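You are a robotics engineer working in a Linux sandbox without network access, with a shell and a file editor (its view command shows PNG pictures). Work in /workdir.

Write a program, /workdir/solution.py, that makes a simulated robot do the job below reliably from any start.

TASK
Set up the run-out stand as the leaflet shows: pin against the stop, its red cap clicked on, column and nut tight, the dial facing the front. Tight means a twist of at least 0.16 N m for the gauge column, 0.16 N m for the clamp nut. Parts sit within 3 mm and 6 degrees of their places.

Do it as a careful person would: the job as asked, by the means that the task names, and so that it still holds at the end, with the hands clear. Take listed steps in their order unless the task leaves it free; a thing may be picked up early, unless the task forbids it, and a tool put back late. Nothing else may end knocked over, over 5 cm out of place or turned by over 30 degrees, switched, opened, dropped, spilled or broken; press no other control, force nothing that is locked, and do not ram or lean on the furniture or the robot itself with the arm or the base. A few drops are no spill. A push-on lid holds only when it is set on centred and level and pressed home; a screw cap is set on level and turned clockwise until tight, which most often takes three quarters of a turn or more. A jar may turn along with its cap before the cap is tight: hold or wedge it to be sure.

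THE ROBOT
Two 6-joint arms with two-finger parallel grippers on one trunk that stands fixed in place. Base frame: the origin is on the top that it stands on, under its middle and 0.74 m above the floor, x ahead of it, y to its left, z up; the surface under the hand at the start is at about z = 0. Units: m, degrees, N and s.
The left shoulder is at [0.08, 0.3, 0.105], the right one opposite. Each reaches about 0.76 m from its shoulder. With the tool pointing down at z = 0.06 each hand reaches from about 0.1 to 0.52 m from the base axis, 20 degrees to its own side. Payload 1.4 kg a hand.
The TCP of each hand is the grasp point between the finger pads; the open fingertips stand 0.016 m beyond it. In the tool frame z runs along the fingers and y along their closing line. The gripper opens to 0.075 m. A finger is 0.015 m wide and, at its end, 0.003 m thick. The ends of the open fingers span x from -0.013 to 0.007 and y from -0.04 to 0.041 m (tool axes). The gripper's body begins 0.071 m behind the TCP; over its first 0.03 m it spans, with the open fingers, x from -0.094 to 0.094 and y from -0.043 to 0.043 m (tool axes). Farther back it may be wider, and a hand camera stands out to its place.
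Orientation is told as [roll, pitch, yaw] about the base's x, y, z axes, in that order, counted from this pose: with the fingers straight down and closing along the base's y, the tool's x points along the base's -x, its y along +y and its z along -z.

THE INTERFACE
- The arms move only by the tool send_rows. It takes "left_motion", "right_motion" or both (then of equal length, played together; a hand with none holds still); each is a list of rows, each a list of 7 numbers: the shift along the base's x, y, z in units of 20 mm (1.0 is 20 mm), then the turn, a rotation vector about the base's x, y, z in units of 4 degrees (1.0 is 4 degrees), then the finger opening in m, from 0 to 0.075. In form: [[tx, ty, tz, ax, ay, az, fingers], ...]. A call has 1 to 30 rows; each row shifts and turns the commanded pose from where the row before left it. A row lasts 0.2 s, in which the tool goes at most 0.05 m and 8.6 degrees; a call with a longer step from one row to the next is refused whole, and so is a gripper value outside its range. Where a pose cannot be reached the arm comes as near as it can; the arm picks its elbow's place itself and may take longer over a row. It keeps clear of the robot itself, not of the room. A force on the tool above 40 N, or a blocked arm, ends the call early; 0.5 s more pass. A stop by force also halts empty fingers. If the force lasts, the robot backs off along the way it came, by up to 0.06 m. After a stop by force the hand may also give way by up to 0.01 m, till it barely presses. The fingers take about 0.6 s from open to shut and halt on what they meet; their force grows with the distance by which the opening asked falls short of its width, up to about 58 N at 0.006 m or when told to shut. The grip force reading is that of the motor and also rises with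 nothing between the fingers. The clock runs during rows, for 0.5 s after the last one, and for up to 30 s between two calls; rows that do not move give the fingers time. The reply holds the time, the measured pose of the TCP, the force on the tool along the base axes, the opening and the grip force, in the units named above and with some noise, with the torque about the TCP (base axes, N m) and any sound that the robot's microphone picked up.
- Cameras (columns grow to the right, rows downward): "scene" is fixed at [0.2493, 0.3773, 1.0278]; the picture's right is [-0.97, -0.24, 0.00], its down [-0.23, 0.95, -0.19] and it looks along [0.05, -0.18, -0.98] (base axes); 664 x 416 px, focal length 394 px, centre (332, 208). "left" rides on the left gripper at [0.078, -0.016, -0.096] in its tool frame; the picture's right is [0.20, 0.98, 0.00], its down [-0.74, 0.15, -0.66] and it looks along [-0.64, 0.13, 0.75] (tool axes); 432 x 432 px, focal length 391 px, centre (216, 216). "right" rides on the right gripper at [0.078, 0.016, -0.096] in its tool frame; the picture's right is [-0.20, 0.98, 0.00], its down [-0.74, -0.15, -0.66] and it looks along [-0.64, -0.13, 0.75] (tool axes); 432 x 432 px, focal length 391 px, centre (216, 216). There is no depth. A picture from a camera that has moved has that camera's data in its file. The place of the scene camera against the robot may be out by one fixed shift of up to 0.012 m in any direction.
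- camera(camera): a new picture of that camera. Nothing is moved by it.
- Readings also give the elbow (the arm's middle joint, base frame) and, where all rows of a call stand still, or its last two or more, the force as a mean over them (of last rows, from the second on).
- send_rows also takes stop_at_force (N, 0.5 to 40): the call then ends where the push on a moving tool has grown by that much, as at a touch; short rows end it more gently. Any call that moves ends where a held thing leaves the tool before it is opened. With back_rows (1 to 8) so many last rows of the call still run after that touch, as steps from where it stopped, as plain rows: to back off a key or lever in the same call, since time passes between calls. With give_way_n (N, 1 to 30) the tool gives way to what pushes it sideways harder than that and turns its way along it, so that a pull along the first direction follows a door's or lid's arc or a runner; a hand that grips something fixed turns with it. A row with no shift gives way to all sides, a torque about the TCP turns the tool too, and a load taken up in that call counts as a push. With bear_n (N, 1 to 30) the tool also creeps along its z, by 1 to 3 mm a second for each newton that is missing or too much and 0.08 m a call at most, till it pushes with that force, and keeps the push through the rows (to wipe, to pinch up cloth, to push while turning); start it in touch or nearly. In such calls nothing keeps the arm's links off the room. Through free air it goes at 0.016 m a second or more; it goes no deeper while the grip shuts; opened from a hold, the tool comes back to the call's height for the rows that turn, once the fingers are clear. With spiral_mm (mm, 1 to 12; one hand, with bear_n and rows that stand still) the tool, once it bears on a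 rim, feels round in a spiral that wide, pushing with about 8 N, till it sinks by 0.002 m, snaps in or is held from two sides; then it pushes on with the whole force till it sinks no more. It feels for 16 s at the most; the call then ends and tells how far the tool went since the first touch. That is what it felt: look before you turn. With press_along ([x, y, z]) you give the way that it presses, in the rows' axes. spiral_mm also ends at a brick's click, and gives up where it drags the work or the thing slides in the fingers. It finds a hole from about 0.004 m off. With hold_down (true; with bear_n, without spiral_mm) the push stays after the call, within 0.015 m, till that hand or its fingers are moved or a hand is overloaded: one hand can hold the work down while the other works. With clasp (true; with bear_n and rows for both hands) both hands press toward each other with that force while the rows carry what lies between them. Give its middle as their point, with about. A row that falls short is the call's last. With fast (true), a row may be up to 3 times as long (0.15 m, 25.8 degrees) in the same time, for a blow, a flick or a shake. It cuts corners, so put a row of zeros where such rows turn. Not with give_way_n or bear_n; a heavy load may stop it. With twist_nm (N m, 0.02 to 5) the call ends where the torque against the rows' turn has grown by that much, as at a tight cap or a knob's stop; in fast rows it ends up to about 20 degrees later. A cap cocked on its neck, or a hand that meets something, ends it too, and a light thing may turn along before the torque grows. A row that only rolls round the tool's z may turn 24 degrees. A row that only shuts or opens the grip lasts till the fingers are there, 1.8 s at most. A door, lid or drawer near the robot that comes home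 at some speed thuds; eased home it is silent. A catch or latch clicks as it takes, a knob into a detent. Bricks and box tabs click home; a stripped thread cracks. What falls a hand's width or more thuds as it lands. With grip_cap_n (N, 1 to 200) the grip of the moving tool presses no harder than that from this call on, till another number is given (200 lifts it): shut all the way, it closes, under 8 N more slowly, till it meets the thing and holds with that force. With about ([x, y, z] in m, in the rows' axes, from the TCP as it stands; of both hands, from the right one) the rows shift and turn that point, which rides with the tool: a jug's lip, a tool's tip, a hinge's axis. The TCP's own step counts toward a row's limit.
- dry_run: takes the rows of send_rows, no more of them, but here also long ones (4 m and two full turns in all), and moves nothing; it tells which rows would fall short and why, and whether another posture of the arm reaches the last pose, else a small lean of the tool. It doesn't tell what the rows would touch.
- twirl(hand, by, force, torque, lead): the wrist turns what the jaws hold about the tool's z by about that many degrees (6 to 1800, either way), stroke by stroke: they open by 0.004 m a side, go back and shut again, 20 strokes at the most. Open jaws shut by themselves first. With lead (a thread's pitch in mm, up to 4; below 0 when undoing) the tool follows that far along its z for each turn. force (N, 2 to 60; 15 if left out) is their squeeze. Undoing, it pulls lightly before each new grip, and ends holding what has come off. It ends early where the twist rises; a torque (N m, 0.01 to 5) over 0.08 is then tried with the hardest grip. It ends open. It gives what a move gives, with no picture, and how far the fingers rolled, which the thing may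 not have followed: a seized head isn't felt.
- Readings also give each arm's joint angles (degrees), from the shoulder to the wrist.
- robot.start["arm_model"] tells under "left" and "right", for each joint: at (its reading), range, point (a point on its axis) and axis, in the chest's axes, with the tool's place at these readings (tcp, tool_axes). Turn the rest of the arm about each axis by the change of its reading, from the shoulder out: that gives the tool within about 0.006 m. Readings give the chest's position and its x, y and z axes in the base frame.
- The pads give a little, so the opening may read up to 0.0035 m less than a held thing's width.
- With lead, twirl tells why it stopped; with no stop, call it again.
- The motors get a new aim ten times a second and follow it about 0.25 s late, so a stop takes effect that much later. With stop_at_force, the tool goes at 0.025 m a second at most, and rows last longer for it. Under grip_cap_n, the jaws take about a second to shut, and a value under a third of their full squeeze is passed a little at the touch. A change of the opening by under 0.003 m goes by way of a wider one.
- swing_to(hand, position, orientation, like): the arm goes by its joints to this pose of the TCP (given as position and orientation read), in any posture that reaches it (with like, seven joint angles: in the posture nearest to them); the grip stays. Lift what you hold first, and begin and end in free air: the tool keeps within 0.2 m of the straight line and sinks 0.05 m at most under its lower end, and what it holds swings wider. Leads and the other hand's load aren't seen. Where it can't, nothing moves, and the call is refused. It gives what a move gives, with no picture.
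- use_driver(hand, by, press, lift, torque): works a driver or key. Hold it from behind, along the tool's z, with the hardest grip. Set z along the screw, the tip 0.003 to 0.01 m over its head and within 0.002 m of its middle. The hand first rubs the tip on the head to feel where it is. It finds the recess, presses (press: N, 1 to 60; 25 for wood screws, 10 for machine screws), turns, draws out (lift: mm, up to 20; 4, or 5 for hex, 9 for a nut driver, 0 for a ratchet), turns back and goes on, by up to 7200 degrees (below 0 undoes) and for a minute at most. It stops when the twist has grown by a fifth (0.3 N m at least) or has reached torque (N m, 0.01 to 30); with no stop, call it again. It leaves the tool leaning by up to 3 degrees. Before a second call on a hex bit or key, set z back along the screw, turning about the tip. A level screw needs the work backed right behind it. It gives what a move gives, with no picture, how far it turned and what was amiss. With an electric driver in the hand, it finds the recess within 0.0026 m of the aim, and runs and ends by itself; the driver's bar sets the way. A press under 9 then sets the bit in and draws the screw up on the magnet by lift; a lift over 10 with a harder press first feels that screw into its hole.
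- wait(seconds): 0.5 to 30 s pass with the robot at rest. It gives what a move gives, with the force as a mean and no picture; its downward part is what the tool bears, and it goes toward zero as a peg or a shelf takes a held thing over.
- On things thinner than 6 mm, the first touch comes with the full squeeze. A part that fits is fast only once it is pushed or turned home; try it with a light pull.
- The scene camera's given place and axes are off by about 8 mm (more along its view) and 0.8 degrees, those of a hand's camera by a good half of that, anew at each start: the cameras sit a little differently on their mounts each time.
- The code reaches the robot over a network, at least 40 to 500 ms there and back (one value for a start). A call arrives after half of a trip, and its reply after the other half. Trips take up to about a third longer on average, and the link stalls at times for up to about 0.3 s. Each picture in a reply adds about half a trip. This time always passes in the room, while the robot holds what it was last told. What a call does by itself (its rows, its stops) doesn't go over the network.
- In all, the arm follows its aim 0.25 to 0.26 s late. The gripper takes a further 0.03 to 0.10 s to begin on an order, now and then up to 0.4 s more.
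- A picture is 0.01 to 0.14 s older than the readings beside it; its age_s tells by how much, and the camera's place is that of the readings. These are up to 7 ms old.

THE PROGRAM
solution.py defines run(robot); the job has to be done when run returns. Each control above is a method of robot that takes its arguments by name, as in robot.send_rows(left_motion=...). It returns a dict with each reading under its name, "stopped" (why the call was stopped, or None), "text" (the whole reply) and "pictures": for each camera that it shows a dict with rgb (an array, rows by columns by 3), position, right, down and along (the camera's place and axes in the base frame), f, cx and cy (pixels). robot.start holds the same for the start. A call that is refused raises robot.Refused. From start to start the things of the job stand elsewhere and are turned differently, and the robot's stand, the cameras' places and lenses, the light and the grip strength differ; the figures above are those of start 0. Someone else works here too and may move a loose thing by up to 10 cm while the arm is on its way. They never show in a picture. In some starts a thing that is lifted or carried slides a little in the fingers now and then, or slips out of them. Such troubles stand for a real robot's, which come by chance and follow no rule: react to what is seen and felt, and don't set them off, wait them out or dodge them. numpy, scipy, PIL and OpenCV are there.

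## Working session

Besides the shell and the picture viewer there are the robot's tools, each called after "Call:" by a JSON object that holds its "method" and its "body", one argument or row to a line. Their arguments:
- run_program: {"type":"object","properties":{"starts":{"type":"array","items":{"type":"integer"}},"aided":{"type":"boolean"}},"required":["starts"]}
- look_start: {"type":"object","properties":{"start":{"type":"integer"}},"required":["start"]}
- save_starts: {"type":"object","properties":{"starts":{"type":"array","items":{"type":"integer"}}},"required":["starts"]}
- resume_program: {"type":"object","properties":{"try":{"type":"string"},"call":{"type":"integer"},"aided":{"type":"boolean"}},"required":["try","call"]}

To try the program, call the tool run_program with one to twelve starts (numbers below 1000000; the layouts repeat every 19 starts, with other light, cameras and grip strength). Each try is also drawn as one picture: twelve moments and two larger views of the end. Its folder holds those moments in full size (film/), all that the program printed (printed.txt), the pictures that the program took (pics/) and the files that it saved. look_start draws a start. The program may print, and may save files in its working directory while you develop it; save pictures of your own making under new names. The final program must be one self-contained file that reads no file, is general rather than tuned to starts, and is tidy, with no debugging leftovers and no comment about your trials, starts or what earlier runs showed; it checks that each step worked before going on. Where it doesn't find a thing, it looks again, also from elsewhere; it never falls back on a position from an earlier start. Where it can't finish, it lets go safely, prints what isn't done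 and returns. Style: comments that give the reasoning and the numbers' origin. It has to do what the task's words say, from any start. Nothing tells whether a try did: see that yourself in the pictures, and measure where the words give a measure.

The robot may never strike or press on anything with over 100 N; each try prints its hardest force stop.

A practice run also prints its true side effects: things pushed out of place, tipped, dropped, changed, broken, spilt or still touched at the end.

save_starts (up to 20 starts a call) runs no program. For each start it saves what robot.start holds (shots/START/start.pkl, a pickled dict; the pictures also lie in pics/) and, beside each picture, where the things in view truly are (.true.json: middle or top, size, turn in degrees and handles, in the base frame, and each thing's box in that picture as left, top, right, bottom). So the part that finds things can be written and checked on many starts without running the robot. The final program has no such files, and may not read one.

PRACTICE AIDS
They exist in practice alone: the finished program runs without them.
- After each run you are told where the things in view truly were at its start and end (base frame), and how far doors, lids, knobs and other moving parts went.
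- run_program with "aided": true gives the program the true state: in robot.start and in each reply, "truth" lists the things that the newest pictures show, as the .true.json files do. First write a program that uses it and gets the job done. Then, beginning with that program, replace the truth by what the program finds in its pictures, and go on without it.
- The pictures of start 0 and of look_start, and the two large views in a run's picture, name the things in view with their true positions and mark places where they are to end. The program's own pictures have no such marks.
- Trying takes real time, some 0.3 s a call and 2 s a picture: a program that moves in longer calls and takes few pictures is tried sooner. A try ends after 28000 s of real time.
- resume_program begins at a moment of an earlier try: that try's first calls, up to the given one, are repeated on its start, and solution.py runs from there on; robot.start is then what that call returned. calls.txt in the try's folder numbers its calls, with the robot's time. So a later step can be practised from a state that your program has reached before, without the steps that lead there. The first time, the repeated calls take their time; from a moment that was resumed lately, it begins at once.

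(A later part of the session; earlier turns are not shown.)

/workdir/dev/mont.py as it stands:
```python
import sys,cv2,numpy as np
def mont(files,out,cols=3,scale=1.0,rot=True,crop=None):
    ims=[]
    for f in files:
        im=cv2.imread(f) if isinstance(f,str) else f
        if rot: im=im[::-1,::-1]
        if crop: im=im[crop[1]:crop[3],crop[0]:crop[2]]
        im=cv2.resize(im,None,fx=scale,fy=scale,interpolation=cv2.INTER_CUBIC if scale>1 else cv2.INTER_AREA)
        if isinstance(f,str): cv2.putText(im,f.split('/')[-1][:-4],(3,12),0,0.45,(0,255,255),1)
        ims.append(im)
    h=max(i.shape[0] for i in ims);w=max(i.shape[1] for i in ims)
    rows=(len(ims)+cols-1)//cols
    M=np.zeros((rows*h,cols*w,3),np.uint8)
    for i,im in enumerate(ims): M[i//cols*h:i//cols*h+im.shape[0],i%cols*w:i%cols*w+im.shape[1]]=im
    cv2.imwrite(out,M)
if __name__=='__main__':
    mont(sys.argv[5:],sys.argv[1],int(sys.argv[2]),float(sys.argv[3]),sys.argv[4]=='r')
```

```bash
cd /workdir && cut -c1-190 runs/013_start9/log.txt | grep -v "settle" | head -150
```

```text
[   3]    KEYS  [0.4, -0.2, 0.6]
right_contact_force: [-0.9, 1.0, -1.0]
right_moment: [-0.01, 0.01, 0.04]
right_finger_gap: 0.0753
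right_grip_force: 0.1
right_joint angles: [11.4, 3.8, 0.0, 99.4, 76.5, 89.6, 10.8]
right_elbow: [0.0975, -0.2938, 0.3707]
left joints allow a turn about the tool's z of: [130.0, -130.0]
chest position: [0.0, -0.0, 0.105]
chest axes: [[1.0, 0.0, 0.0], [0.0, 1.0, 0.0], [0.0, 0.0, 1.0]]
[   4]    KEYS .1, -24.3, 10.9]
right_contact_force: [0.7, 0.2, 0.0]
right_moment: [0.02, 0.0, -0.01]
right_finger_gap: 0.0753
right_grip_force: 0.0
right_joint angles: [11.7, -24.8, 0.0, 108.6, 71.8, 90.4, 0.7]
right_elbow: [-0.0296, -0.3164, 0.3445]
right joints allow a turn about the tool's z of: [130.0, -130.0]
chest position: [0.0, -0.0, 0.105]
chest axes: [[1.0, 0.0, 0.0], [0.0, 1.0, 0.0], [0.0, 0.0, 1.0]]
[   7]    KEYS 0.1, -24.5, 11.0]
right_contact_force: [0.4, 0.8, 0.4]
right_moment: [0.03, 0.03, -0.02]
right_finger_gap: 0.0753
right_grip_force: 0.0
right_joint angles: [11.7, -24.8, 0.0, 108.7, 71.6, 90.4, 0.7]
right_elbow: [-0.0296, -0.3164, 0.3445]
left joints allow a turn about the tool's z of: [140.0, -80.0]
chest position: [0.0, -0.0, 0.105]
chest axes: [[1.0, 0.0, 0.0], [0.0, 1.0, 0.0], [0.0, 0.0, 1.0]]
[   9]    KEYS  [1.0, 0.2, 1.2]
right_mean force: [0.19, 0.39, 0.63]
right_moment: [-0.02, 0.03, -0.04]
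right_finger_gap: 0.0753
right_grip_force: 0.1
right_joint angles: [11.7, -24.8, 0.0, 108.7, 71.6, 90.4, 0.7]
right_elbow: [-0.0296, -0.3164, 0.3445]
left joints allow a turn about the tool's z of: [140.0, -80.0]
chest position: [0.0, -0.0, 0.105]
chest axes: [[1.0, 0.0, 0.0], [0.0, 1.0, 0.0], [0.0, 0.0, 1.0]]
[  11] seat True [-0.53 -7.91  3.62 -0.13 -0.22  0.22]
[  12]    KEYS -0.2, 0.9, 0.5]
right_mean force: [0.18, 0.46, 0.72]
right_moment: [-0.01, 0.03, -0.02]
right_finger_gap: 0.0753
right_grip_force: 0.0
right_joint angles: [11.7, -24.9, 0.0, 108.7, 71.6, 90.4, 0.7]
right_elbow: [-0.0296, -0.3164, 0.3445]
left joints allow a turn about the tool's z of: [140.0, -100.0]
chest position: [0.0, -0.0, 0.105]
chest axes: [[1.0, 0.0, 0.0], [0.0, 1.0, 0.0], [0.0, 0.0, 1.0]]
[  13] seat True [-0.36 -8.12  4.36 -0.21 -0.28  0.23]
[  14]    KEYS .3, 0.5, -0.1]
right_mean force: [0.61, 0.31, 0.31]
right_moment: [-0.01, -0.01, -0.06]
right_finger_gap: 0.0753
right_grip_force: 0.1
right_joint angles: [11.7, -24.9, 0.0, 108.7, 71.6, 90.4, 0.7]
right_elbow: [-0.0296, -0.3164, 0.3445]
left joints allow a turn about the tool's z of: [140.0, -100.0]
chest position: [0.0, -0.0, 0.105]
chest axes: [[1.0, 0.0, 0.0], [0.0, 1.0, 0.0], [0.0, 0.0, 1.0]]
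[  15] seat True [-0.08 -8.02  4.54 -0.2  -0.42  0.29]
[  18]    KEYS 1, -24.5, 11.0]
right_contact_force: [-0.3, 1.3, 0.2]
right_moment: [0.02, 0.03, -0.02]
right_finger_gap: 0.0753
right_grip_force: 0.0
right_joint angles: [11.7, -24.9, 0.0, 108.8, 71.6, 90.4, 0.6]
right_elbow: [-0.0296, -0.3164, 0.3445]
left joints allow a turn about the tool's z of: [130.0, -120.0]
chest position: [0.0, -0.0, 0.105]
chest axes: [[1.0, 0.0, 0.0], [0.0, 1.0, 0.0], [0.0, 0.0, 1.0]]
[  19]   sight base plate score 0.89 len 273 [11.36  5.23  3.97  0.37 -2.45 -2.73] 1
[  21]    KEYS 0.1, -24.5, 11.0]
right_contact_force: [1.1, -0.5, 0.6]
right_moment: [-0.01, 0.05, 0.0]
right_finger_gap: 0.0753
right_grip_force: 0.0
right_joint angles: [11.7, -24.9, 0.0, 108.8, 71.6, 90.4, 0.6]
right_elbow: [-0.0296, -0.3164, 0.3445]
left joints allow a turn about the tool's z of: [190.0, -60.0]
chest position: [0.0, -0.0, 0.105]
chest axes: [[1.0, 0.0, 0.0], [0.0, 1.0, 0.0], [0.0, 0.0, 1.0]]
[  22]   sight base plate score 0.73 len 235 [-1.73 -3.43  0.4  -0.92 -0.86  0.01] 2
[  24]    KEYS 1, -24.5, 11.0]
right_contact_force: [-0.2, 0.2, 0.0]
right_moment: [-0.02, 0.01, -0.01]
right_finger_gap: 0.0753
right_grip_force: 0.1
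right_joint angles: [11.7, -24.9, 0.0, 108.8, 71.6, 90.4, 0.6]
right_elbow: [-0.0296, -0.3164, 0.3445]
left joints allow a turn about the tool's z of: [190.0, -50.0]
chest position: [0.0, -0.0, 0.105]
chest axes: [[1.0, 0.0, 0.0], [0.0, 1.0, 0.0], [0.0, 0.0, 1.0]]
[  25]   sight base plate score 0.75 len 156 [-0.33 -0.82 -0.28  0.08 -0.14 -0.13] 3
[  28]    KEYS .1, -24.6, 11.0]
right_contact_force: [-0.2, 0.2, 0.2]
right_moment: [-0.05, 0.03, -0.01]
right_finger_gap: 0.0753
right_grip_force: 0.1
right_joint angles: [11.7, -24.9, 0.0, 108.8, 71.6, 90.4, 0.6]
right_elbow: [-0.0316, -0.3145, 0.345]
left joints allow a turn about the tool's z of: [190.0, -60.0]
chest position: [0.0, -0.0, 0.105]
chest axes: [[1.0, 0.0, 0.0], [0.0, 1.0, 0.0], [0.0, 0.0, 1.0]]
[  29]   sight base plate score 0.86 len 234 [-2.68 -1.12 -0.27 -0.02  0.28  0.39] 4
[  32]    KEYS .1, -24.6, 11.0]
right_contact_force: [0.3, -0.9, 0.2]
right_moment: [0.02, 0.02, -0.01]
right_finger_gap: 0.0753
right_grip_force: 0.0
right_joint angles: [11.7, -24.9, 0.0, 108.8, 71.6, 90.4, 0.6]
right_elbow: [-0.0316, -0.3145, 0.345]
left joints allow a turn about the tool's z of: [130.0, -130.0]
chest position: [0.0, -0.0, 0.105]
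chest axes: [[1.0, 0.0, 0.0], [0.0, 1.0, 0.0], [0.0, 0.0, 1.0]]
[  33]   sight base plate score 0.89 len 221 [ 0.94 -0.53 -0.37 -0.28  0.1  -0.25] 5
[  36]    KEYS , -24.6, 11.0]
right_contact_force: [-0.1, -0.6, 0.3]
right_moment: [-0.02, -0.01, -0.04]
right_finger_gap: 0.0753
right_grip_force: 0.1
right_joint angles: [11.7, -24.9, 0.0, 108.8, 71.5, 90.4, 0.6]
right_elbow: [-0.0316, -0.3145, 0.345]
left joints allow a turn about the tool's z of: [40.0, -210.0]
chest position: [0.0, -0.0, 0.105]
chest axes: [[1.0, 0.0, 0.0], [0.0, 1.0, 0.0], [0.0, 0.0, 1.0]]
[  37]   sight base plate score 0.84 len 112 [ 1.55 -0.53  0.09 -0.34 -0.29 -0.02] 6
[  40]    KEYS -0.1, -24.6, 11.0]
right_contact_force: [0.2, 0.6, 0.1]
right_moment: [-0.01, -0.01, 0.0]
right_finger_gap: 0.0753
right_grip_force: 0.0
right_joint angles: [11.7, -24.9, 0.0, 108.8, 71.5, 90.4, 0.6]
right_elbow: [-0.0316, -0.3145, 0.345]
left joints allow a turn about the tool's z of: [10.0, -230.0]
chest position: [0.0, -0.0, 0.105]
chest axes: [[1.0, 0.0, 0.0], [0.0, 1.0, 0.0], [0.0, 0.0, 1.0]]
[  41]   sight base plate score 0.86 len 179 [ 0.1  -0.5  -0.14  0.01 -0.17 -0.17] 7
[  41] errors [-0.    0.17 -0.16 -2.57 -2.3  -2.89  0.46  1.38  1.39]
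[  46]    KEYS 0.1, -24.6, 11.0]
right_contact_force: [-0.5, 0.0, 0.2]
right_moment: [0.0, 0.01, -0.04]
right_finger_gap: 0.0753
right_grip_force: 0.1
right_joint angles: [11.7, -24.9, 0.0, 108.8, 71.5, 90.4, 0.6]
right_elbow: [-0.0316, -0.3145, 0.345]
left joints allow a turn about the tool's z of: [140.0, -110.0]
chest position: [0.0, -0.0, 0.105]
```

View /workdir/runs/013_start9/film.png

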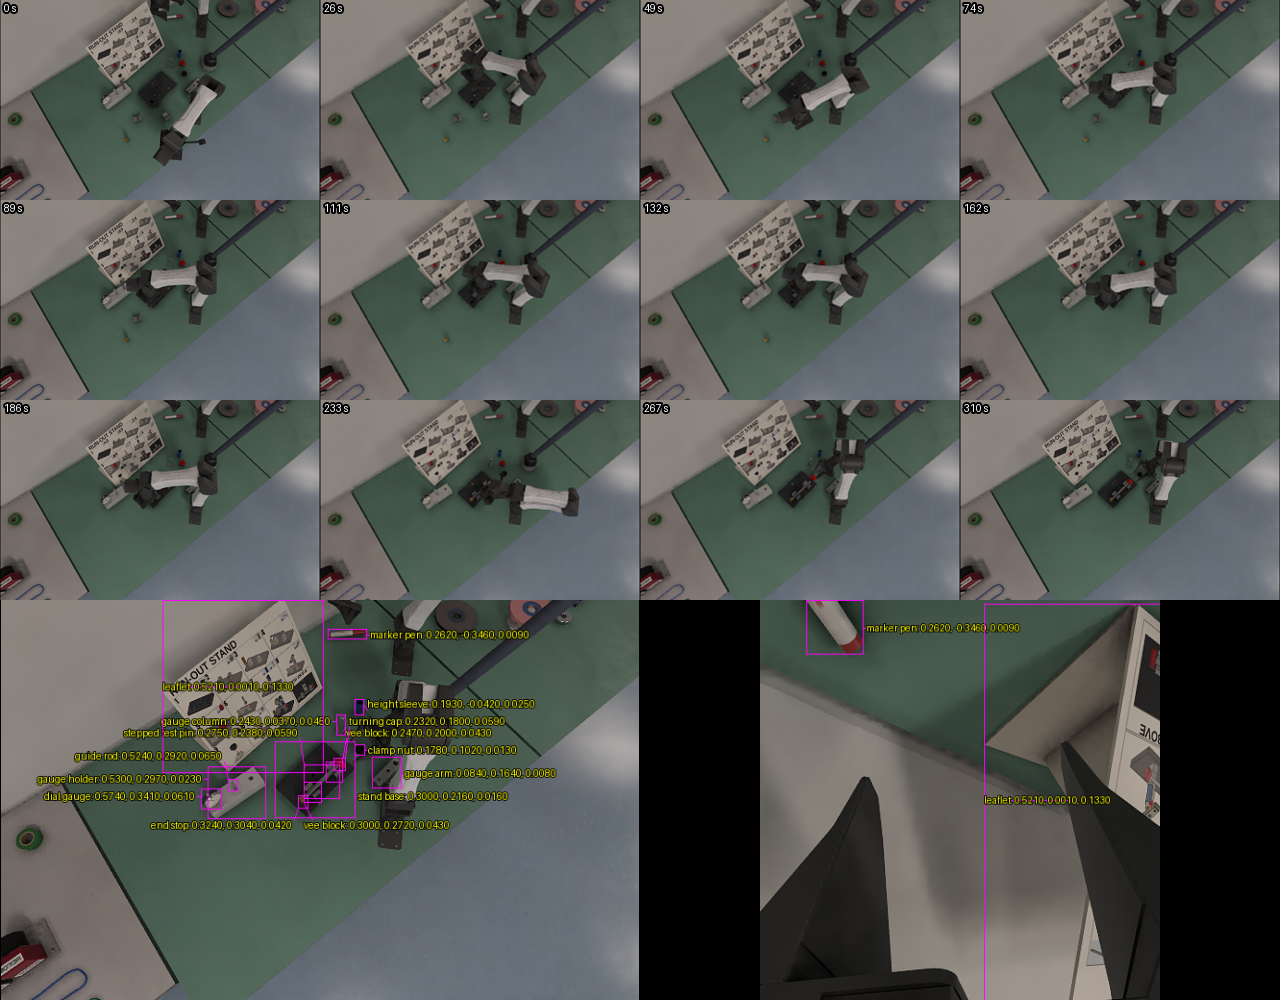

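```bash
cd /workdir && grep '^\[' runs/013_start9/log.txt | grep -v "KEYS" | cut -c1-170 | sed -n 12,140p
```

```text
[  46]  pick vee block cost 0.53 [ 0.  0. 26.] [180.   0. 180.] [ 28.  -5. 108.  80.   2.  -8.]
[  47]   sight vee block score 0.71 len 192 [ 0.44 -1.13 -0.66 -0.32  0.74  0.09] 8
[  49]      settle [ 2.82  0.92 -0.83  0.43 -0.21  0.57] [0. 0. 0. 0. 0. 0.]
[  50]      settle [ 0.72  0.12 -0.13  0.14  0.19  0.17] [ 1.41  0.46 -0.41  0.22 -0.11  0.29]
[  51]      settle [ 0.42  0.42  0.67  0.18 -0.03  0.08] [ 1.77  0.52 -0.48  0.29 -0.01  0.37]
[  51]      settle [ 0.42  0.32  0.67  0.18 -0.03  0.08] [ 1.99  0.73 -0.14  0.37 -0.03  0.41]
[  52]      settle [ 0.22 -0.08  0.47  0.12  0.05 -0.02] [ 2.2   0.89  0.2   0.46 -0.04  0.45]
[  54]   gripped 0.0439 54.4 [ 0.14 -0.18  0.48  0.12 -0.04 -0.02]
[  57]   hold score 0.78 len 171 [-0.26  0.15 -0.67 -0.33  0.36 -0.19] 0.0439 9
[  64]   hold score 0.73 len 171 [ 0.07  0.02 -0.02 -0.25 -0.39  0.15] 0.0439 10
[  64]   plate score 0.88 len 38 [-0.   -0.17 -0.64 -0.17 -0.18  0.12] 11
[  64]   miss [  1.23  -1.04 -10.33  -0.79   0.33   1.01]
[  66]      settle [ 1.35 -1.77 -0.61 -0.67 -0.13  0.67] [0. 0. 0. 0. 0. 0.]
[  67]      settle [-0.35 -2.27  0.99 -0.56  0.17  0.35] [ 0.67 -0.88 -0.31 -0.34 -0.06  0.33]
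[  69]      settle [-0.65 -1.47  0.69 -0.08  0.29 -0.08] [ 0.5  -2.02  0.19 -0.62  0.02  0.51]
[  70]      settle [-0.55 -0.47  1.09  0.01  0.08  0.03] [ 0.17 -2.75  0.53 -0.66  0.16  0.47]
[  71]      settle [-0.95 -0.17  0.09 -0.06  0.15 -0.07] [-0.11 -2.98  1.07 -0.65  0.2   0.48]
[  73]      settle [-0.85 -0.17  0.09 -0.06  0.15 -0.07] [-0.58 -3.07  1.12 -0.68  0.28  0.45]
[  74]      settle [ 0.45 -0.17  0.89 -0.05  0.01 -0.06] [-1.01 -3.15  1.16 -0.72  0.35  0.41]
[  76]   hold score 0.79 len 171 [ 0.04 -0.06 -0.06  0.13 -0.13 -0.03] 0.0439 12
[  76]   plate score 0.90 len 39 [ 0.24 -0.38 -0.07 -0.14 -0.2   0.11] 13
[  76]   miss [-0.12 -0.28  1.41 -0.09  0.09 -0.13]
[  78]      settle [-0.08 -0.05  0.8   0.05  0.05 -0.2 ] [-0.79 -3.24  1.6  -0.74  0.35  0.38]
[  80]      settle [ 0.32  0.05  0.6  -0.02 -0.03 -0.09] [-0.83 -3.26  2.   -0.72  0.38  0.28]
[  81]      settle [-0.08 -0.25  0.1   0.05  0.05 -0.1 ] [-0.67 -3.24  2.3  -0.73  0.36  0.24]
[  82]   hold score 0.79 len 171 [-0.04  0.01  0.05  0.    0.    0.03] 0.0439 14
[  82]   plate score 0.87 len 38 [ 0.5  -0.34  0.04 -0.16 -0.28  0.1 ] 15
[  82]   miss [-0.26 -0.24  0.39 -0.06  0.08 -0.09]
[  83]      settle [-0.25 -0.47  0.14 -0.    0.12 -0.08] [-0.67 -3.24  2.3  -0.73  0.36  0.24]
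[  84]      settle [-0.25 -0.47  0.14 -0.    0.12 -0.08] [-0.8  -3.47  2.37 -0.73  0.42  0.2 ]
[  85]      settle [-0.35 -0.47  0.04 -0.08  0.18 -0.08] [-0.92 -3.71  2.44 -0.73  0.48  0.16]
[  86]      settle [-0.35 -0.37  0.04 -0.08  0.18 -0.08] [-1.1  -3.95  2.46 -0.77  0.57  0.12]
[  87]      settle [-0.15 -0.27  0.14  0.11 -0.23 -0.17] [-1.27 -4.14  2.48 -0.8   0.66  0.08]
[  88]      slide level 10.8 short 12.2 [ 0.1 -0.3 -0. ] [ 0.05 -0.3  -0.16] [-0.4 -0.7 -2.8] [0.0, 0.0, -0.01]
[  90]      slide level 8.8 short 10.6 [ 1.6 -0.1 -0. ] [ 0.08 -0.57 -0.14] [ 0.2 -0.5 -1.3] [0.02, 0.03, 0.0]
[  91]      slide level 6.8 short 9.4 [ 0.6 -0.2 -0. ] [ 0.08 -0.57 -0.14] [ 0.4  0.1 -1.6] [0.02, 0.03, -0.02]
[  92]      slide level 4.8 short 7.0 [ 0.8  0.5 -0. ] [ 0.08 -0.57 -0.04] [-1.1  1.1 -1.8] [-0.02, 0.02, 0.0]
[  93]      slide level 2.8 short 6.1 [-0.   0.4  0. ] [ 0.14 -0.49 -0.05] [-0.2  1.4  1.2] [0.0, -0.04, 0.03]
[  94]      slide level 0.8 short 3.1 [-0.2  0.   0. ] [ 0.   -0.51 -0.05] [ 0.5  0.9 -1.8] [-0.01, 0.06, -0.01]
[  95]      slide level -4.0 short -0.1 [-0.1  0.1  0. ] [ 0.14 -0.49 -0.05] [0.3 1.7 9.6] [0.07, -0.29, 0.04]
[  99]   plate score 0.78 len 272 [ 0.39 -0.82 -0.19 -0.15 -0.08  0.14] 16
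[ 100]   seat score 0.82 len 164 [-0.04  0.07  0.52 -0.03  0.67  0.13] 17
[ 101]   TRUE vee block [-45. -33.  43.] 0.0 0 [0.023, 0.063] [0.026, 0.044, 0.04] base [0.3, 0.216, 0.016] -126.0
[ 101]   TRUE vee block [-215.  -48.   20.] 57.0 0 [0.0, 0.04] [0.026, 0.044, 0.04] base [0.3, 0.216, 0.016] -126.0
[ 104]  pick vee block cost 1.00 [ 0.  0. 26.] [180.   0. 180.] [ 27.  20.  79.  83.   2. -81.]
[ 105]   sight vee block score 0.78 len 193 [-4.22 -1.99 -2.64 -0.5   0.55  1.14] 18
[ 107]      settle [ 1.7  -0.06 -1.93  0.16  0.07  0.44] [0. 0. 0. 0. 0. 0.]
[ 107]      settle [ 0.5   0.64 -0.23  0.13  0.16  0.54] [ 0.85 -0.03 -0.96  0.08  0.03  0.22]
[ 108]      settle [-0.1  -0.06 -0.33 -0.    0.22  0.03] [ 1.1   0.29 -1.08  0.14  0.12  0.49]
[ 109]   gripped 0.0435 53.8 [ 0.02  0.19 -0.36  0.2  -0.08  0.04]
[ 112]   hold score 0.74 len 172 [ 1.57  0.16 -1.82 -0.25 -0.11  0.1 ] 0.0437 19
[ 121]   hold score 0.76 len 172 [ 0.16  0.02 -0.21  0.22 -0.6   0.2 ] 0.0437 20
[ 121]   plate score 0.83 len 196 [ 0.49  0.32 -0.67  0.16 -0.24 -0.06] 21
[ 121]   miss [  0.12  -3.41 -10.34  -1.39   0.61  -0.47]
[ 123]      settle [ 0.58 -4.42  0.04 -1.25  0.1  -0.41] [0. 0. 0. 0. 0. 0.]
[ 125]      settle [-0.42 -1.32  1.04 -0.25  0.08 -0.24] [ 0.29 -2.21  0.02 -0.62  0.05 -0.2 ]
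[ 126]      settle [-0.72 -1.12  0.94 -0.11  0.1  -0.25] [ 0.08 -2.87  0.54 -0.75  0.09 -0.32]
[ 127]      settle [-0.22 -0.92  0.94 -0.11  0.1   0.15] [-0.28 -3.44  1.02 -0.8   0.14 -0.45]
[ 128]      settle [-0.82 -0.42  0.14 -0.05  0.17  0.34] [-0.39 -3.9   1.49 -0.86  0.19 -0.38]
[ 129]      settle [-0.72 -0.32  0.14 -0.06  0.31  0.33] [-0.81 -4.11  1.56 -0.88  0.27 -0.21]
[ 131]      settle [-0.72 -0.62  0.44  0.05 -0.03  0.15] [-1.17 -4.27  1.63 -0.91  0.43 -0.04]
[ 133]   hold score 0.82 len 172 [ 0.14 -0.08 -0.12  0.16 -0.04  0.11] 0.0437 22
[ 133]   plate score 0.82 len 183 [ 0.62  0.04 -0.26  0.19 -0.21 -0.14] 23
[ 133]   miss [-0.7   0.66  0.76  0.1   0.06  0.36]
[ 134]      settle [ 0.14  0.36  0.51  0.13 -0.05  0.29] [-1.53 -4.59  1.85 -0.89  0.42  0.04]
[ 135]      settle [ 0.64  1.06  0.21  0.07 -0.13  0.39] [-1.46 -4.41  2.11 -0.82  0.39  0.18]
[ 136]      settle [ 0.54  0.96  0.21  0.07 -0.13  0.29] [-1.13 -3.88  2.22 -0.79  0.33  0.38]
[ 138]      settle [-0.06  0.66 -0.59  0.04  0.15 -0.02] [-0.86 -3.4   2.33 -0.75  0.27  0.52]
[ 138]      settle [-0.16 -0.04 -0.49  0.12  0.09 -0.22] [-0.89 -3.08  2.03 -0.73  0.34  0.51]
[ 140]      settle [ 0.14  0.46 -0.49  0.12  0.09 -0.12] [-0.97 -3.1   1.79 -0.67  0.39  0.4 ]
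[ 141]      settle [-0.06 -0.04 -0.39  0.06  0.01 -0.21] [-0.9  -2.87  1.55 -0.61  0.43  0.34]
[ 142]   hold score 0.81 len 172 [-0.01 -0.02  0.    0.06  0.05  0.09] 0.0437 24
[ 142]   plate score 0.81 len 188 [-0.99 -0.46 -0.47  0.13 -0.14  0.12] 25
[ 142]   miss [ 0.59  1.18 -0.34  0.19  0.01  0.17]
[ 144]      settle [ 0.02  0.47 -0.42  0.23  0.04 -0.07] [-0.9  -2.87  1.55 -0.61  0.43  0.34]
[ 145]      settle [ 0.42  0.77 -0.22  0.17 -0.03  0.03] [-0.89 -2.64  1.34 -0.5   0.46  0.3 ]
[ 146]      settle [ 0.22  0.27 -0.12  0.11 -0.11 -0.06] [-0.68 -2.25  1.23 -0.41  0.44  0.32]
[ 147]      settle [ 0.12  0.27 -0.12  0.11 -0.11 -0.06] [-0.56 -2.12  1.17 -0.35  0.38  0.29]
[ 148]   hold score 0.82 len 172 [ 0.    0.   -0.   -0.03 -0.05 -0.01] 0.0437 26
[ 148]   plate score 0.81 len 184 [-0.46 -0.58 -0.35  0.09 -0.02  0.03] 27
[ 148]   miss [ 0.14  0.17 -0.03  0.14 -0.14 -0.13]
[ 150]      settle [-0.34 -0.06 -0.07  0.17 -0.14 -0.16] [-0.56 -2.12  1.17 -0.35  0.38  0.29]
[ 151]      slide level 11.0 short 11.7 [ 1.1  0.4 -0. ] [ 0.13 -0.35 -0.04] [ 0.1 -0.2 -2.8] [-0.02, 0.01, 0.02]
[ 152]      slide level 9.0 short 10.0 [ 1.3  0.1 -0. ] [ 0.08 -0.56 -0.02] [ 0.5  0.8 -2.4] [-0.03, 0.01, -0.02]
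[ 153]      slide level 7.0 short 7.8 [-0.2  0.2  0. ] [ 0.07 -0.42 -0.23] [-0.5 -0.5 -2.8] [0.04, 0.03, -0.02]
[ 155]      slide level 5.0 short 5.9 [-0.5  0.1  0. ] [ 0.07 -0.42 -0.13] [-0.1 -0.1 -1.9] [0.0, 0.02, 0.0]
[ 157]      slide level 3.0 short 3.9 [-0.6  0.2  0. ] [ 0.15 -0.48 -0.23] [-0.2 -0.9 -1.7] [-0.06, 0.05, -0.06]
[ 158]      slide level -2.0 short 0.5 [-0.2  0.3  0. ] [ 0.15 -0.47 -0.23] [0.4 2.1 9.3] [-0.01, -0.32, 0.0]
[ 160]      slide level -4.0 short 0.1 [ 0.2  0.9 -0. ] [ 0.29 -0.46 -0.13] [ 0.2  1.9 14.4] [0.04, -0.44, 0.07]
[ 167]   plate score 0.78 len 482 [-0.22 -0.46 -0.23  0.07 -0.14  0.17] 28
[ 167]   seat score 0.83 len 167 [0.25 0.12 0.64 0.04 0.28 0.24] 29
[ 168]   TRUE vee block [-45. -33.  43.] 0.0 0 [0.023, 0.063] [0.026, 0.044, 0.04] base [0.3, 0.216, 0.016] -126.0
[ 168]   TRUE vee block [ 45. -34.  43.] 0.0 0 [0.023, 0.063] [0.026, 0.044, 0.04] base [0.3, 0.216, 0.016] -126.0
[ 172]  pick end stop cost 0.38 [ 0.  0. 46.] [180.  10. 180.] [ 33.  40.  43.  90.  -1. -20.]
[ 173]   sight end stop score 0.87 len 137 [-1.75 -4.57  0.73 -0.64  0.71  0.42] 30
[ 175]      settle [ 0.77  1.38 -2.03  0.54  0.19 -0.14] [0. 0. 0. 0. 0. 0.]
[ 176]      settle [ 0.17  1.38  1.07  0.2   0.07 -0.08] [ 0.38  0.69 -1.01  0.27  0.09 -0.07]
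[ 176]      settle [-1.13 -0.52  0.37 -0.12  0.32 -0.08] [ 0.47  1.38 -0.48  0.37  0.13 -0.11]
[ 177]      settle [-2.33 -2.32 -0.83 -0.23  0.66 -0.05] [-0.1   1.12 -0.29  0.31  0.29 -0.15]
[ 178]      settle [ 0.17  0.38  1.67  0.22 -0.07  0.11] [-1.27 -0.03 -0.71  0.19  0.62 -0.18]
[ 178]      settle [-1.53 -0.92 -0.63 -0.16  0.1   0.09] [-1.19  0.16  0.13  0.3   0.58 -0.12]
[ 179]      settle [ 2.07  0.88  2.27  0.22 -0.56  0.06] [-1.95 -0.3  -0.19  0.23  0.63 -0.08]
[ 181]   gripped 0.0155 54.1 [-0.2  -0.25  0.29 -0.13 -0.11  0.08]
[ 183]   hold score 0.84 len 94 [ 0.73  0.12 -2.13 -0.2  -0.61 -0.17] 0.0155 31
[ 190]   hold score 0.89 len 98 [ 0.9  -0.12 -0.64 -0.04 -0.86 -0.17] 0.0155 32
[ 190]   plate score 0.75 len 197 [-0.21 -0.5  -0.44 -0.02  0.12  0.07] 33
[ 190]   miss [  1.43   0.62 -11.16  -0.44   0.11   0.26]
[ 192]      settle [ 1.31 -1.33 -0.51 -0.32 -0.05 -0.18] [0. 0. 0. 0. 0. 0.]
[ 193]      settle [ 0.31 -0.53  0.09 -0.26  0.02  0.03] [ 0.66 -0.66 -0.26 -0.16 -0.03 -0.09]
[ 194]      settle [ 0.21 -0.73  0.29 -0.33  0.09 -0.07] [ 0.81 -0.93 -0.21 -0.29 -0.02 -0.08]
[ 195]      settle [ 0.11 -0.83  0.49  0.1  -0.01 -0.36] [ 0.92 -1.29 -0.07 -0.46  0.03 -0.12]
[ 196]      settle [-0.09 -0.53  0.79  0.1  -0.01 -0.16] [ 0.98 -1.7   0.18 -0.4   0.02 -0.29]
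[ 197]      settle [-0.19 -0.53  0.79  0.1  -0.01 -0.16] [ 0.93 -1.96  0.57 -0.35  0.02 -0.37]
[ 198]      settle [-0.59  0.17  0.09  0.1  -0.01 -0.06] [ 0.84 -2.23  0.97 -0.3   0.01 -0.45]
[ 200]   hold score 0.85 len 82 [ 0.21 -0.03 -0.2   0.02 -0.14 -0.01] 0.0155 34
[ 200]   plate score 0.76 len 188 [ 0.31 -0.37  0.23  0.15  0.05 -0.19] 35
[ 200]   miss [-0.41  0.38  0.35 -0.25  0.03 -0.12]
[ 201]      settle [-0.42  0.11  0.3  -0.11  0.06 -0.21] [ 0.54 -2.14  1.01 -0.25  0.   -0.48]
[ 202]      settle [ 0.58 -0.19  0.8  -0.17 -0.01  0.18] [ 0.34 -2.08  1.17 -0.31  0.03 -0.58]
[ 203]      settle [ 0.08  0.21  0.6  -0.11  0.06  0.29] [ 0.63 -2.17  1.57 -0.4   0.03 -0.49]
[ 204]      settle [-0.72 -0.69  0.   -0.11  0.06  0.09] [ 0.67 -2.07  1.87 -0.45  0.06 -0.35]
[ 205]      settle [-0.62 -0.19 -0.1  -0.12  0.2   0.2 ] [ 0.31 -2.41  1.87 -0.51  0.09 -0.3 ]
[ 206]      settle [-0.72 -0.19 -0.1  -0.12  0.2   0.2 ] [ 0.   -2.5   1.82 -0.57  0.19 -0.2 ]
[ 208]      settle [-0.82 -0.39 -0.5   0.45  0.12 -0.18] [-0.36 -2.59  1.77 -0.63  0.3  -0.1 ]
[ 210]      slide level 16.4 short 17.7 [-0.7  1.5 -0. ] [ 0.39 -0.11  0.22] [-0.2  0.3 -1.3] [0.0, 0.04, -0.04]
[ 211]      slide level 14.4 short 16.3 [ 0.7  0.9 -0. ] [ 0.42 -0.38  0.11] [ 0.3 -0.2 -0.4] [0.01, 0.02, 0.05]
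[ 212]      slide level 12.4 short 14.4 [ 0.9  0.2 -0. ] [ 0.43 -0.52 -0.1 ] [-0.8  0.6 -0.3] [-0.04, 0.04, 0.04]
[ 213]      slide level 10.4 short 13.1 [ 0.9 -0.5 -0. ] [ 0.29 -0.53 -0.01] [ 0.2 -0.2  2.2] [0.04, -0.01, 0.01]
[ 215]      slide level 8.4 short 10.6 [ 0.6 -0.6 -0. ] [ 0.15 -0.54 -0.03] [ 0.1  0.2 -0.3] [0.02, -0.04, -0.01]
```

```bash
cd /workdir && grep '^\[' runs/013_start9/log.txt | grep -v "KEYS" | cut -c1-170 | sed -n 141,300p | grep -v settle; echo; grep '^\[' runs/013_start4/log.txt | grep -v "KEYS\|settle" | cut -c1-170 | tail -22; tail -12 runs/013_start4/calls.txt | cut -c1-200
```

```text
[ 217]      slide level 6.4 short 8.3 [ 0.1 -0.9  0. ] [ 0.15 -0.54 -0.03] [-0.3  0.2 -0.1] [0.05, 0.03, 0.01]
[ 219]      slide level 1.4 short 3.6 [ 0.5 -0.8 -0. ] [ 0.14 -0.4  -0.02] [ 0.1  0.5 -1. ] [0.0, 0.02, -0.03]
[ 221]      slide level -3.6 short 2.6 [ 0.7 -0.9 -0. ] [ 0.14 -0.54  0.07] [ 0.2  0.5 14.1] [0.11, 0.02, 0.01]
[ 223]      slide level -4.0 short 2.3 [ 0.7 -0.2 -0. ] [ 0.15 -0.54  0.17] [-0.2  1.2 16.5] [0.16, -0.02, 0.04]
[ 229]   plate score 0.76 len 275 [ 0.98 -0.06  1.24 -0.01 -0.19  0.19] 36
[ 229]   seat score 0.86 len 95 [-0.27 -0.75  0.63 -0.73  0.18  1.45] 37
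[ 231]   TRUE end stop [-85. -33.  42.] 0.0 0 [0.011, 0.073] [0.016, 0.016, 0.062] base [0.3, 0.216, 0.016] -126.0
[ 237]  pick test pin cost 1.66 [ 5.4  0.  78.5] [180. -65. 180.] [-34.  44.  66.  89. -61.  75.]
[ 238]   sight test pin score 0.66 len 87 [-1.47 -2.24 -0.89 -0.62  0.24  0.02] 38
[ 244]   gripped 0.0112 53.9 [0.12 0.37 0.39 0.22 0.15 0.05]
[ 246]   hold score 0.72 len 62 [ 0.8   0.26  1.22 -0.06 -0.63  0.04] 0.0112 39
[ 262]   hold score 0.81 len 62 [ 1.08 -0.21  0.21  0.1  -0.42  0.05] 0.0112 40
[ 262]   plate score 0.71 len 263 [ 1.55 -3.11 -5.87 -1.03 -0.31 -0.13] 41
[ 262]   miss [  2.97  -1.63 -10.05  -1.03  -0.08  -0.03]
[ 274]   hold score 0.84 len 61 [-0.12 -0.04 -0.08  0.03 -0.18  0.03] 0.0112 42
[ 274]   plate score 0.73 len 273 [ 0.86 -3.11 -5.18 -0.85 -0.24  0.07] 43
[ 274]   miss [ 0.14 -1.42  0.24 -0.09 -0.09 -0.31]
[ 289]   hold score 0.82 len 61 [-0.14 -0.03 -0.01  0.05 -0.25  0.07] 0.0112 44
[ 290]   plate score 0.72 len 271 [ 1.73 -2.62 -4.79 -0.77 -0.24 -0.13] 45
[ 290]   miss [ 0.21 -1.08  0.02 -0.02  0.11 -0.36]
[ 294]      slide level 9.2 short 10.0 [ 0.5 -0.8 -0. ] [ 0.02  0.17 -0.3 ] [-0.1  0.4  0.4] [0.01, 0.0, 0.0]
[ 296]      slide level 7.2 short 7.4 [-0.1  1.3 -0. ] [-0.02  0.08  0.17] [-0.7  0.7  0.2] [-0.03, 0.02, -0.03]
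[ 297]      slide level 5.2 short 5.4 [ 0.5 -0.1 -0. ] [-0.02  0.08 -0.13] [ 0.3 -1.1 -0.4] [-0.03, 0.03, -0.01]
[ 298]      slide level 3.2 short 3.8 [ 0.5  0.4 -0. ] [-0.02  0.08 -0.03] [0.5 0.3 0.3] [0.04, 0.03, -0.01]
[ 299]      slide level 1.2 short 1.2 [ 1.  -1.3 -0. ] [-0.01  0.09 -0.43] [-0.7 -1.   0.2] [0.01, 0.05, 0.02]
[ 302]      slide level -3.8 short -0.5 [-0.  -1.6  0. ] [ 0.05  0.26 -0.47] [-11.1   3.3  10.8] [0.12, -0.11, 0.2]
[ 303]      slide level -4.0 short -0.6 [-0.2 -1.7  0. ] [ 0.17  0.31 -0.44] [-13.2   3.6  12.4] [0.12, -0.11, 0.15]
[ 311]   plate score 0.69 len 488 [ 1.51 -3.28 -7.19 -1.35 -0.31 -0.13] 46
[ 311]   seat score 0.86 len 55 [ 0.06 -0.09  2.98  0.37 -0.67 -0.  ] 47
[ 313]   TRUE stepped test pin [ -1. -33.  59.] 90.0 90 [0.051, 0.068] [0.012, 0.012, 0.15] base [0.3, 0.216, 0.016] -126.0
[ 319]  pick red cap cost 5.73 [-5.8  0.  17.9] [180.  40. 180.] [-68. -25. 134.  34.   1.  -0.]
[ 320]   sight red cap score 0.85 len 85 [ 1.16  0.42 -0.88 -0.14 -0.31  0.14] 48
[ 330]   gripped 0.0324 53.8 [-9.1  -3.08 -5.23 -0.81  2.55 -0.42]
[ 333]   hold score 0.84 len 75 [ 0.65  0.39 -1.29  0.27 -0.71 -0.18] 0.0324 49
[ 346]   hold score 0.86 len 75 [ 0.6  -0.03 -0.53  0.28  0.23 -0.26] 0.0324 50
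[ 347]   plate score 0.71 len 341 [ 0.82  0.1  -1.93 -0.76 -0.78  0.33] 51
[ 347]   miss [ 7.7   5.1  -3.82 -0.56  0.95 -0.41]
[ 359]   hold score 0.85 len 75 [ 0.02 -0.   -0.02  0.09  0.15 -0.08] 0.0324 52
[ 360]   plate score 0.74 len 348 [ 1.05 -1.1  -3.55 -0.65 -0.8   0.75] 53
[ 360]   miss [-1.3  -0.63 -4.12 -1.41  0.18  0.35]
[ 367]   hold score 0.86 len 74 [ 0.08  0.   -0.12 -0.   -0.02  0.  ] 0.0324 54
[ 367]   plate score 0.72 len 328 [ 0.88  1.17 -1.17 -0.61 -0.42  0.16] 55
[ 367]   miss [ 3.84  1.57  6.74  1.65 -0.84 -1.2 ]
[ 373]   hold score 0.85 len 75 [-0.02 -0.02  0.05 -0.02  0.07  0.01] 0.0324 56
[ 373]   plate score 0.73 len 343 [ 0.87  0.74 -1.12 -0.67 -0.37  0.17] 57
[ 373]   miss [0.35 0.94 0.06 0.14 0.03 0.02]
[ 377]      slide level 13.8 short 13.1 [ 0.7 -0.5 -0.5] [-0.32 -0.06 -0.24] [-0.1 -1.8 -0.3] [-0.06, 0.02, 0.04]
[ 378]      slide level 11.8 short 11.7 [ 0.8 -0.6 -0.6] [-0.56 -0.13 -0.19] [ 0.3 -1.7 -1. ] [0.01, 0.04, 0.04]
[ 379]      slide level 9.8 short 9.3 [ 0.4 -0.3 -1.1] [-0.57 -0.04 -0.24] [-0.2 -1.4 -0.3] [-0.02, 0.03, 0.01]
[ 380]      slide level 7.8 short 6.6 [-0.1  0.  -0.4] [-0.73 -0.12 -0.29] [-1.9 -1.  -0.9] [-0.03, 0.01, 0.03]
[ 382]      slide level 2.8 short 1.4 [ 0.5 -0.4 -0.8] [-0.66 -0.03 -0.35] [-1.1 -2.7 -2. ] [0.02, 0.03, 0.02]
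[ 384]      slide level -2.2 short -1.3 [ 0.1 -0.1 -0.6] [-0.26  0.12 -0.27] [-4.1 -3.7  1. ] [0.0, 0.01, 0.04]
[ 385]      slide level -7.2 short -4.1 [ 0.1 -0.1 -0.5] [ 0.19  0.11 -0.31] [-14.2 -10.8   7.4] [0.05, -0.02, 0.18]
[ 387]      slide level -12.0 short -6.4 [ 1.2 -0.9  0.5] [ 0.77 -0.61 -0.04] [-30.  -17.   12.9] [0.18, -0.18, 0.17]
[ 390]   plate score 0.79 len 412 [ 1.42 -0.64 -0.62 -0.75 -0.37  0.3 ] 58
[ 390]   seat score 0.87 len 84 [ 0.28  0.07  0.11  0.28 -0.35 -0.02] 59
[ 391]   TRUE turning cap [ 69. -34.  59.] 270.0 90 [0.035, 0.084] [0.036, 0.036, 0.017] base [0.3, 0.216, 0.016] -126.0

[  61]   hold score 0.80 len 168 [ 0.34  0.01  2.6   0.05 -2.77  0.12] 0.044 10
[  61]   plate score 0.89 len 22 [ 0.68  0.69 -0.31 -0.01 -0.08 -0.05] 11
[  61]   miss [ 1.8  -4.32 -6.47 -2.94  1.71  0.61]
[  72]   hold score 0.82 len 168 [ 0.05 -0.04 -0.08  0.17 -0.11  0.11] 0.044 12
[  72]   plate score 0.89 len 37 [ 0.19 -0.02 -0.13 -0.   -0.29  0.27] 13
[  72]   miss [-0.92  0.22  0.21 -0.27  0.46  0.45]
[  79]      slide level 10.9 short 11.5 [ 0.4 -0.2 -0. ] [ 0.06 -0.13  0.02] [ 0.  -0.3 -3.2] [0.02, 0.03, 0.02]
[  80]      slide level 8.9 short 10.1 [ 0.9  0.3 -0. ] [ 0.07 -0.27  0.12] [-0.1  0.4 -2.5] [0.02, 0.01, -0.02]
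[  81]      slide level 6.9 short 8.6 [ 0.6  0.1 -0. ] [ 0.07 -0.26  0.02] [-0.5 -0.4 -2.9] [0.03, 0.03, 0.01]
[  81]      slide level 4.9 short 6.4 [-0.3 -0.1  0. ] [ 0.07 -0.26 -0.08] [-0.2 -0.8 -2. ] [0.02, 0.03, 0.0]
[  82]      slide level 2.9 short 4.2 [-0.2  0.4  0. ] [ 0.07 -0.26  0.02] [ 0.3  0.1 -2.9] [0.01, 0.03, 0.0]
[  83]      slide level 0.9 short 1.9 [-0.1 -0.2  0. ] [ 0.07 -0.26 -0.08] [-0.1 -0.6 -2.4] [-0.02, 0.03, -0.02]
[  85]      slide level -4.0 short -0.1 [-0.1  0.8 -0. ] [ 0.43 -0.28 -0.1 ] [0.6 0.8 9. ] [0.12, -0.19, 0.02]
[  90]   plate score 0.79 len 282 [-0.34 -0.48  0.32  0.26 -0.23  0.11] 14
[  90]   seat score 0.83 len 172 [-0.02  0.06  0.72 -0.03  0.59  0.36] 15
[  91]   TRUE vee block [-46. -34.  43.] 0.0 0 [0.023, 0.063] [0.026, 0.044, 0.04] base [0.321, 0.165, 0.016] -128.0
[  91]   TRUE vee block [-271. -123.   20.] 39.0 0 [0.0, 0.04] [0.026, 0.044, 0.04] base [0.321, 0.165, 0.016] -128.0
[  96]  pick vee block cost 1.19 [ 0.  0. 26.] [180.   0. 180.] [ 19.  15.  85.  77.   1. 107.]
[  97]   sight vee block score 0.75 len 195 [-1.26 -0.73 -1.55 -0.35 -0.06  0.76] 16
[ 103]   gripped 0.0441 53.6 [-0.68 -0.18  0.19 -0.07  0.08 -0.06]
[ 106]   hold score 0.73 len 171 [-0.47  0.17 -0.66 -0.11 -0.41  0.  ] 0.0441 17
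[ 110]    STOP stopped in row 14 (left hand): the held thing left the tool; the commanded pose is now the measured one []
75 85.8 s send_rows
76 86.0 s camera
77 88.1 s send_rows
78 88.8 s send_rows
79 89.6 s send_rows
80 90.4 s send_rows
81 91.2 s send_rows
82 92.5 s send_rows
83 93.7 s send_rows
84 93.8 s camera
85 94.2 s dry_run
86 97.6 s send_rows
```

```bash
cd /workdir && grep -n -i "click\|sound\|thud" runs/013_start*/log.txt | cut -c1-220 | head; grep '^\[' runs/013_start9/log.txt | grep -v KEYS | awk '/pick red cap/,/hold score 0.84/' | cut -c1-160; grep '^\[' runs/013_start9/log.txt | grep -v KEYS | awk '/slide level -12.0/{exit} /plate score 0.71 len 341/{f=1} f' | grep settle | cut -c1-160; cd runs/013_start9; python3 -c "
import sys; sys.path.insert(0,'/workdir/dev')
from mont import mont; import glob
mont([glob.glob('d%03d*'%i)[0] for i in (11,33,38,41,46,48,49,57,58)],'/workdir/tmp/a.png',3,0.55,False)"
```

```text
[ 319]  pick red cap cost 5.73 [-5.8  0.  17.9] [180.  40. 180.] [-68. -25. 134.  34.   1.  -0.]
[ 320]   sight red cap score 0.85 len 85 [ 1.16  0.42 -0.88 -0.14 -0.31  0.14] 48
[ 323]      settle [ 2.8  -6.83  1.81 -1.35 -0.84  0.3 ] [0. 0. 0. 0. 0. 0.]
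[ 324]      settle [ 3.7  -6.93  3.21 -1.75 -0.91  0.44] [ 1.4  -3.42  0.9  -0.68 -0.42  0.15]
[ 324]      settle [ 3.6  -6.73  2.71 -1.47 -0.8   0.44] [ 3.25 -6.88  2.51 -1.55 -0.87  0.37]
[ 325]      settle [ 2.7  -6.83  3.21 -1.47 -0.8   0.14] [ 5.06 -8.    3.86 -2.29 -1.27  0.59]
[ 326]      settle [ 2.2  -6.33  1.01 -1.13 -0.58  0.28] [ 6.41 -8.    5.47 -2.5  -1.68  0.66]
[ 327]      settle [ 2.   -6.63  2.31 -1.13 -0.58  0.18] [ 7.51 -8.    5.97 -2.5  -1.96  0.8 ]
[ 328]      settle [ 1.6  -6.43  0.91 -0.85 -0.47  0.08] [ 8.   -8.    7.13 -2.5  -2.25  0.89]
[ 330]   gripped 0.0324 53.8 [-9.1  -3.08 -5.23 -0.81  2.55 -0.42]
[ 333]   hold score 0.84 len 75 [ 0.65  0.39 -1.29  0.27 -0.71 -0.18] 0.0324 49
[ 349]      settle [-0.06 -2.63 -3.95 -1.12  0.59 -0.39] [0. 0. 0. 0. 0. 0.]
[ 351]      settle [-0.86 -2.03 -2.85 -0.82  0.09  0.59] [-0.03 -1.32 -1.98 -0.56  0.29 -0.2 ]
[ 352]      settle [-1.36 -1.23 -2.85 -1.05 -0.    0.45] [-0.46 -2.33 -3.4  -0.97  0.34  0.1 ]
[ 353]      settle [-1.16 -1.03 -2.55 -1.05 -0.    0.55] [-1.14 -2.95 -4.83 -1.49  0.34  0.32]
[ 354]      settle [-0.86 -0.73 -2.45 -1.07 -0.07  0.48] [-1.72 -3.46 -6.1  -2.02  0.34  0.6 ]
[ 356]      settle [-0.86 -1.13 -1.95 -1.05 -0.    0.25] [-2.15 -3.83 -7.33 -2.5   0.3   0.84]
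[ 357]      settle [-0.66 -0.73 -1.85 -0.82  0.09  0.39] [-2.58 -4.39 -8.   -2.5   0.3   0.97]
[ 361]      settle [-1.38 -0.82 -3.83 -1.32  0.12  0.24] [-2.91 -4.76 -8.   -2.5   0.35  1.16]
[ 362]      settle [-1.18 -0.62 -3.93 -1.47  0.37  0.25] [-3.6  -5.17 -8.   -2.5   0.41  1.28]
[ 362]      settle [-0.48 -0.22 -4.33 -1.57  0.39  0.25] [-4.19 -5.47 -8.   -2.5   0.59  1.41]
[ 363]      settle [-0.18 -0.42 -4.23 -1.49  0.3   0.18] [-4.43 -5.58 -8.   -2.5   0.79  1.53]
[ 363]      settle [-0.18 -0.52 -4.23 -1.58  0.32  0.18] [-4.52 -5.79 -8.   -2.5   0.94  1.62]
[ 364]      settle [ 3.02  3.58  6.77  1.72 -0.94 -1.29] [-4.62 -6.05 -8.   -2.5   1.1   1.71]
[ 366]      settle [ 2.52  3.48  6.27  1.62 -0.92 -1.19] [-3.11 -4.26 -4.62 -1.64  0.63  1.07]
[ 368]      settle [ 2.73  2.38  4.84  1.55 -0.85 -1.4 ] [-1.85 -2.52 -1.48 -0.83  0.17  0.47]
[ 369]      settle [ 0.33  1.88  2.54  0.76 -0.23 -0.39] [-0.48 -1.33  0.94 -0.05 -0.26 -0.23]
[ 369]      settle [ 0.43  1.08  0.84  0.29 -0.05 -0.02] [-0.31 -0.39  2.21  0.33 -0.37 -0.43]
[ 370]      settle [ 0.53  0.88  0.54  0.2  -0.03  0.08] [-0.1   0.15  2.62  0.48 -0.4  -0.44]
[ 370]      settle [ 0.33 -0.82  0.64  0.08 -0.07 -0.09] [ 0.17  0.58  2.89  0.58 -0.41 -0.4 ]
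[ 371]      settle [ 0.23 -0.42  0.64  0.18 -0.1  -0.19] [ 0.33  0.17  3.21  0.62 -0.45 -0.44]
[ 372]      settle [ 0.13  0.58 -0.06  0.2  -0.03 -0.02] [ 0.45 -0.04  3.53  0.71 -0.5  -0.54]
[ 374]      settle [-0.1   0.74 -0.3   0.11 -0.02 -0.1 ] [ 0.52  0.25  3.5   0.81 -0.51 -0.55]
[ 375]      settle [-0.1   0.74 -0.3   0.11 -0.02 -0.1 ] [ 0.47  0.62  3.35  0.86 -0.52 -0.6 ]
[ 375]      settle [ 0.4  -0.76  0.1  -0.1  -0.05  0.03] [ 0.42  0.99  3.19  0.91 -0.53 -0.65]
[ 376]      settle [ 0.4  -0.76  0.1  -0.1  -0.05  0.03] [ 0.62  0.62  3.24  0.86 -0.55 -0.63]
[ 376]      settle [-0.3   0.04  0.1  -0.01 -0.07 -0.17] [ 0.82  0.24  3.29  0.81 -0.58 -0.61]
```

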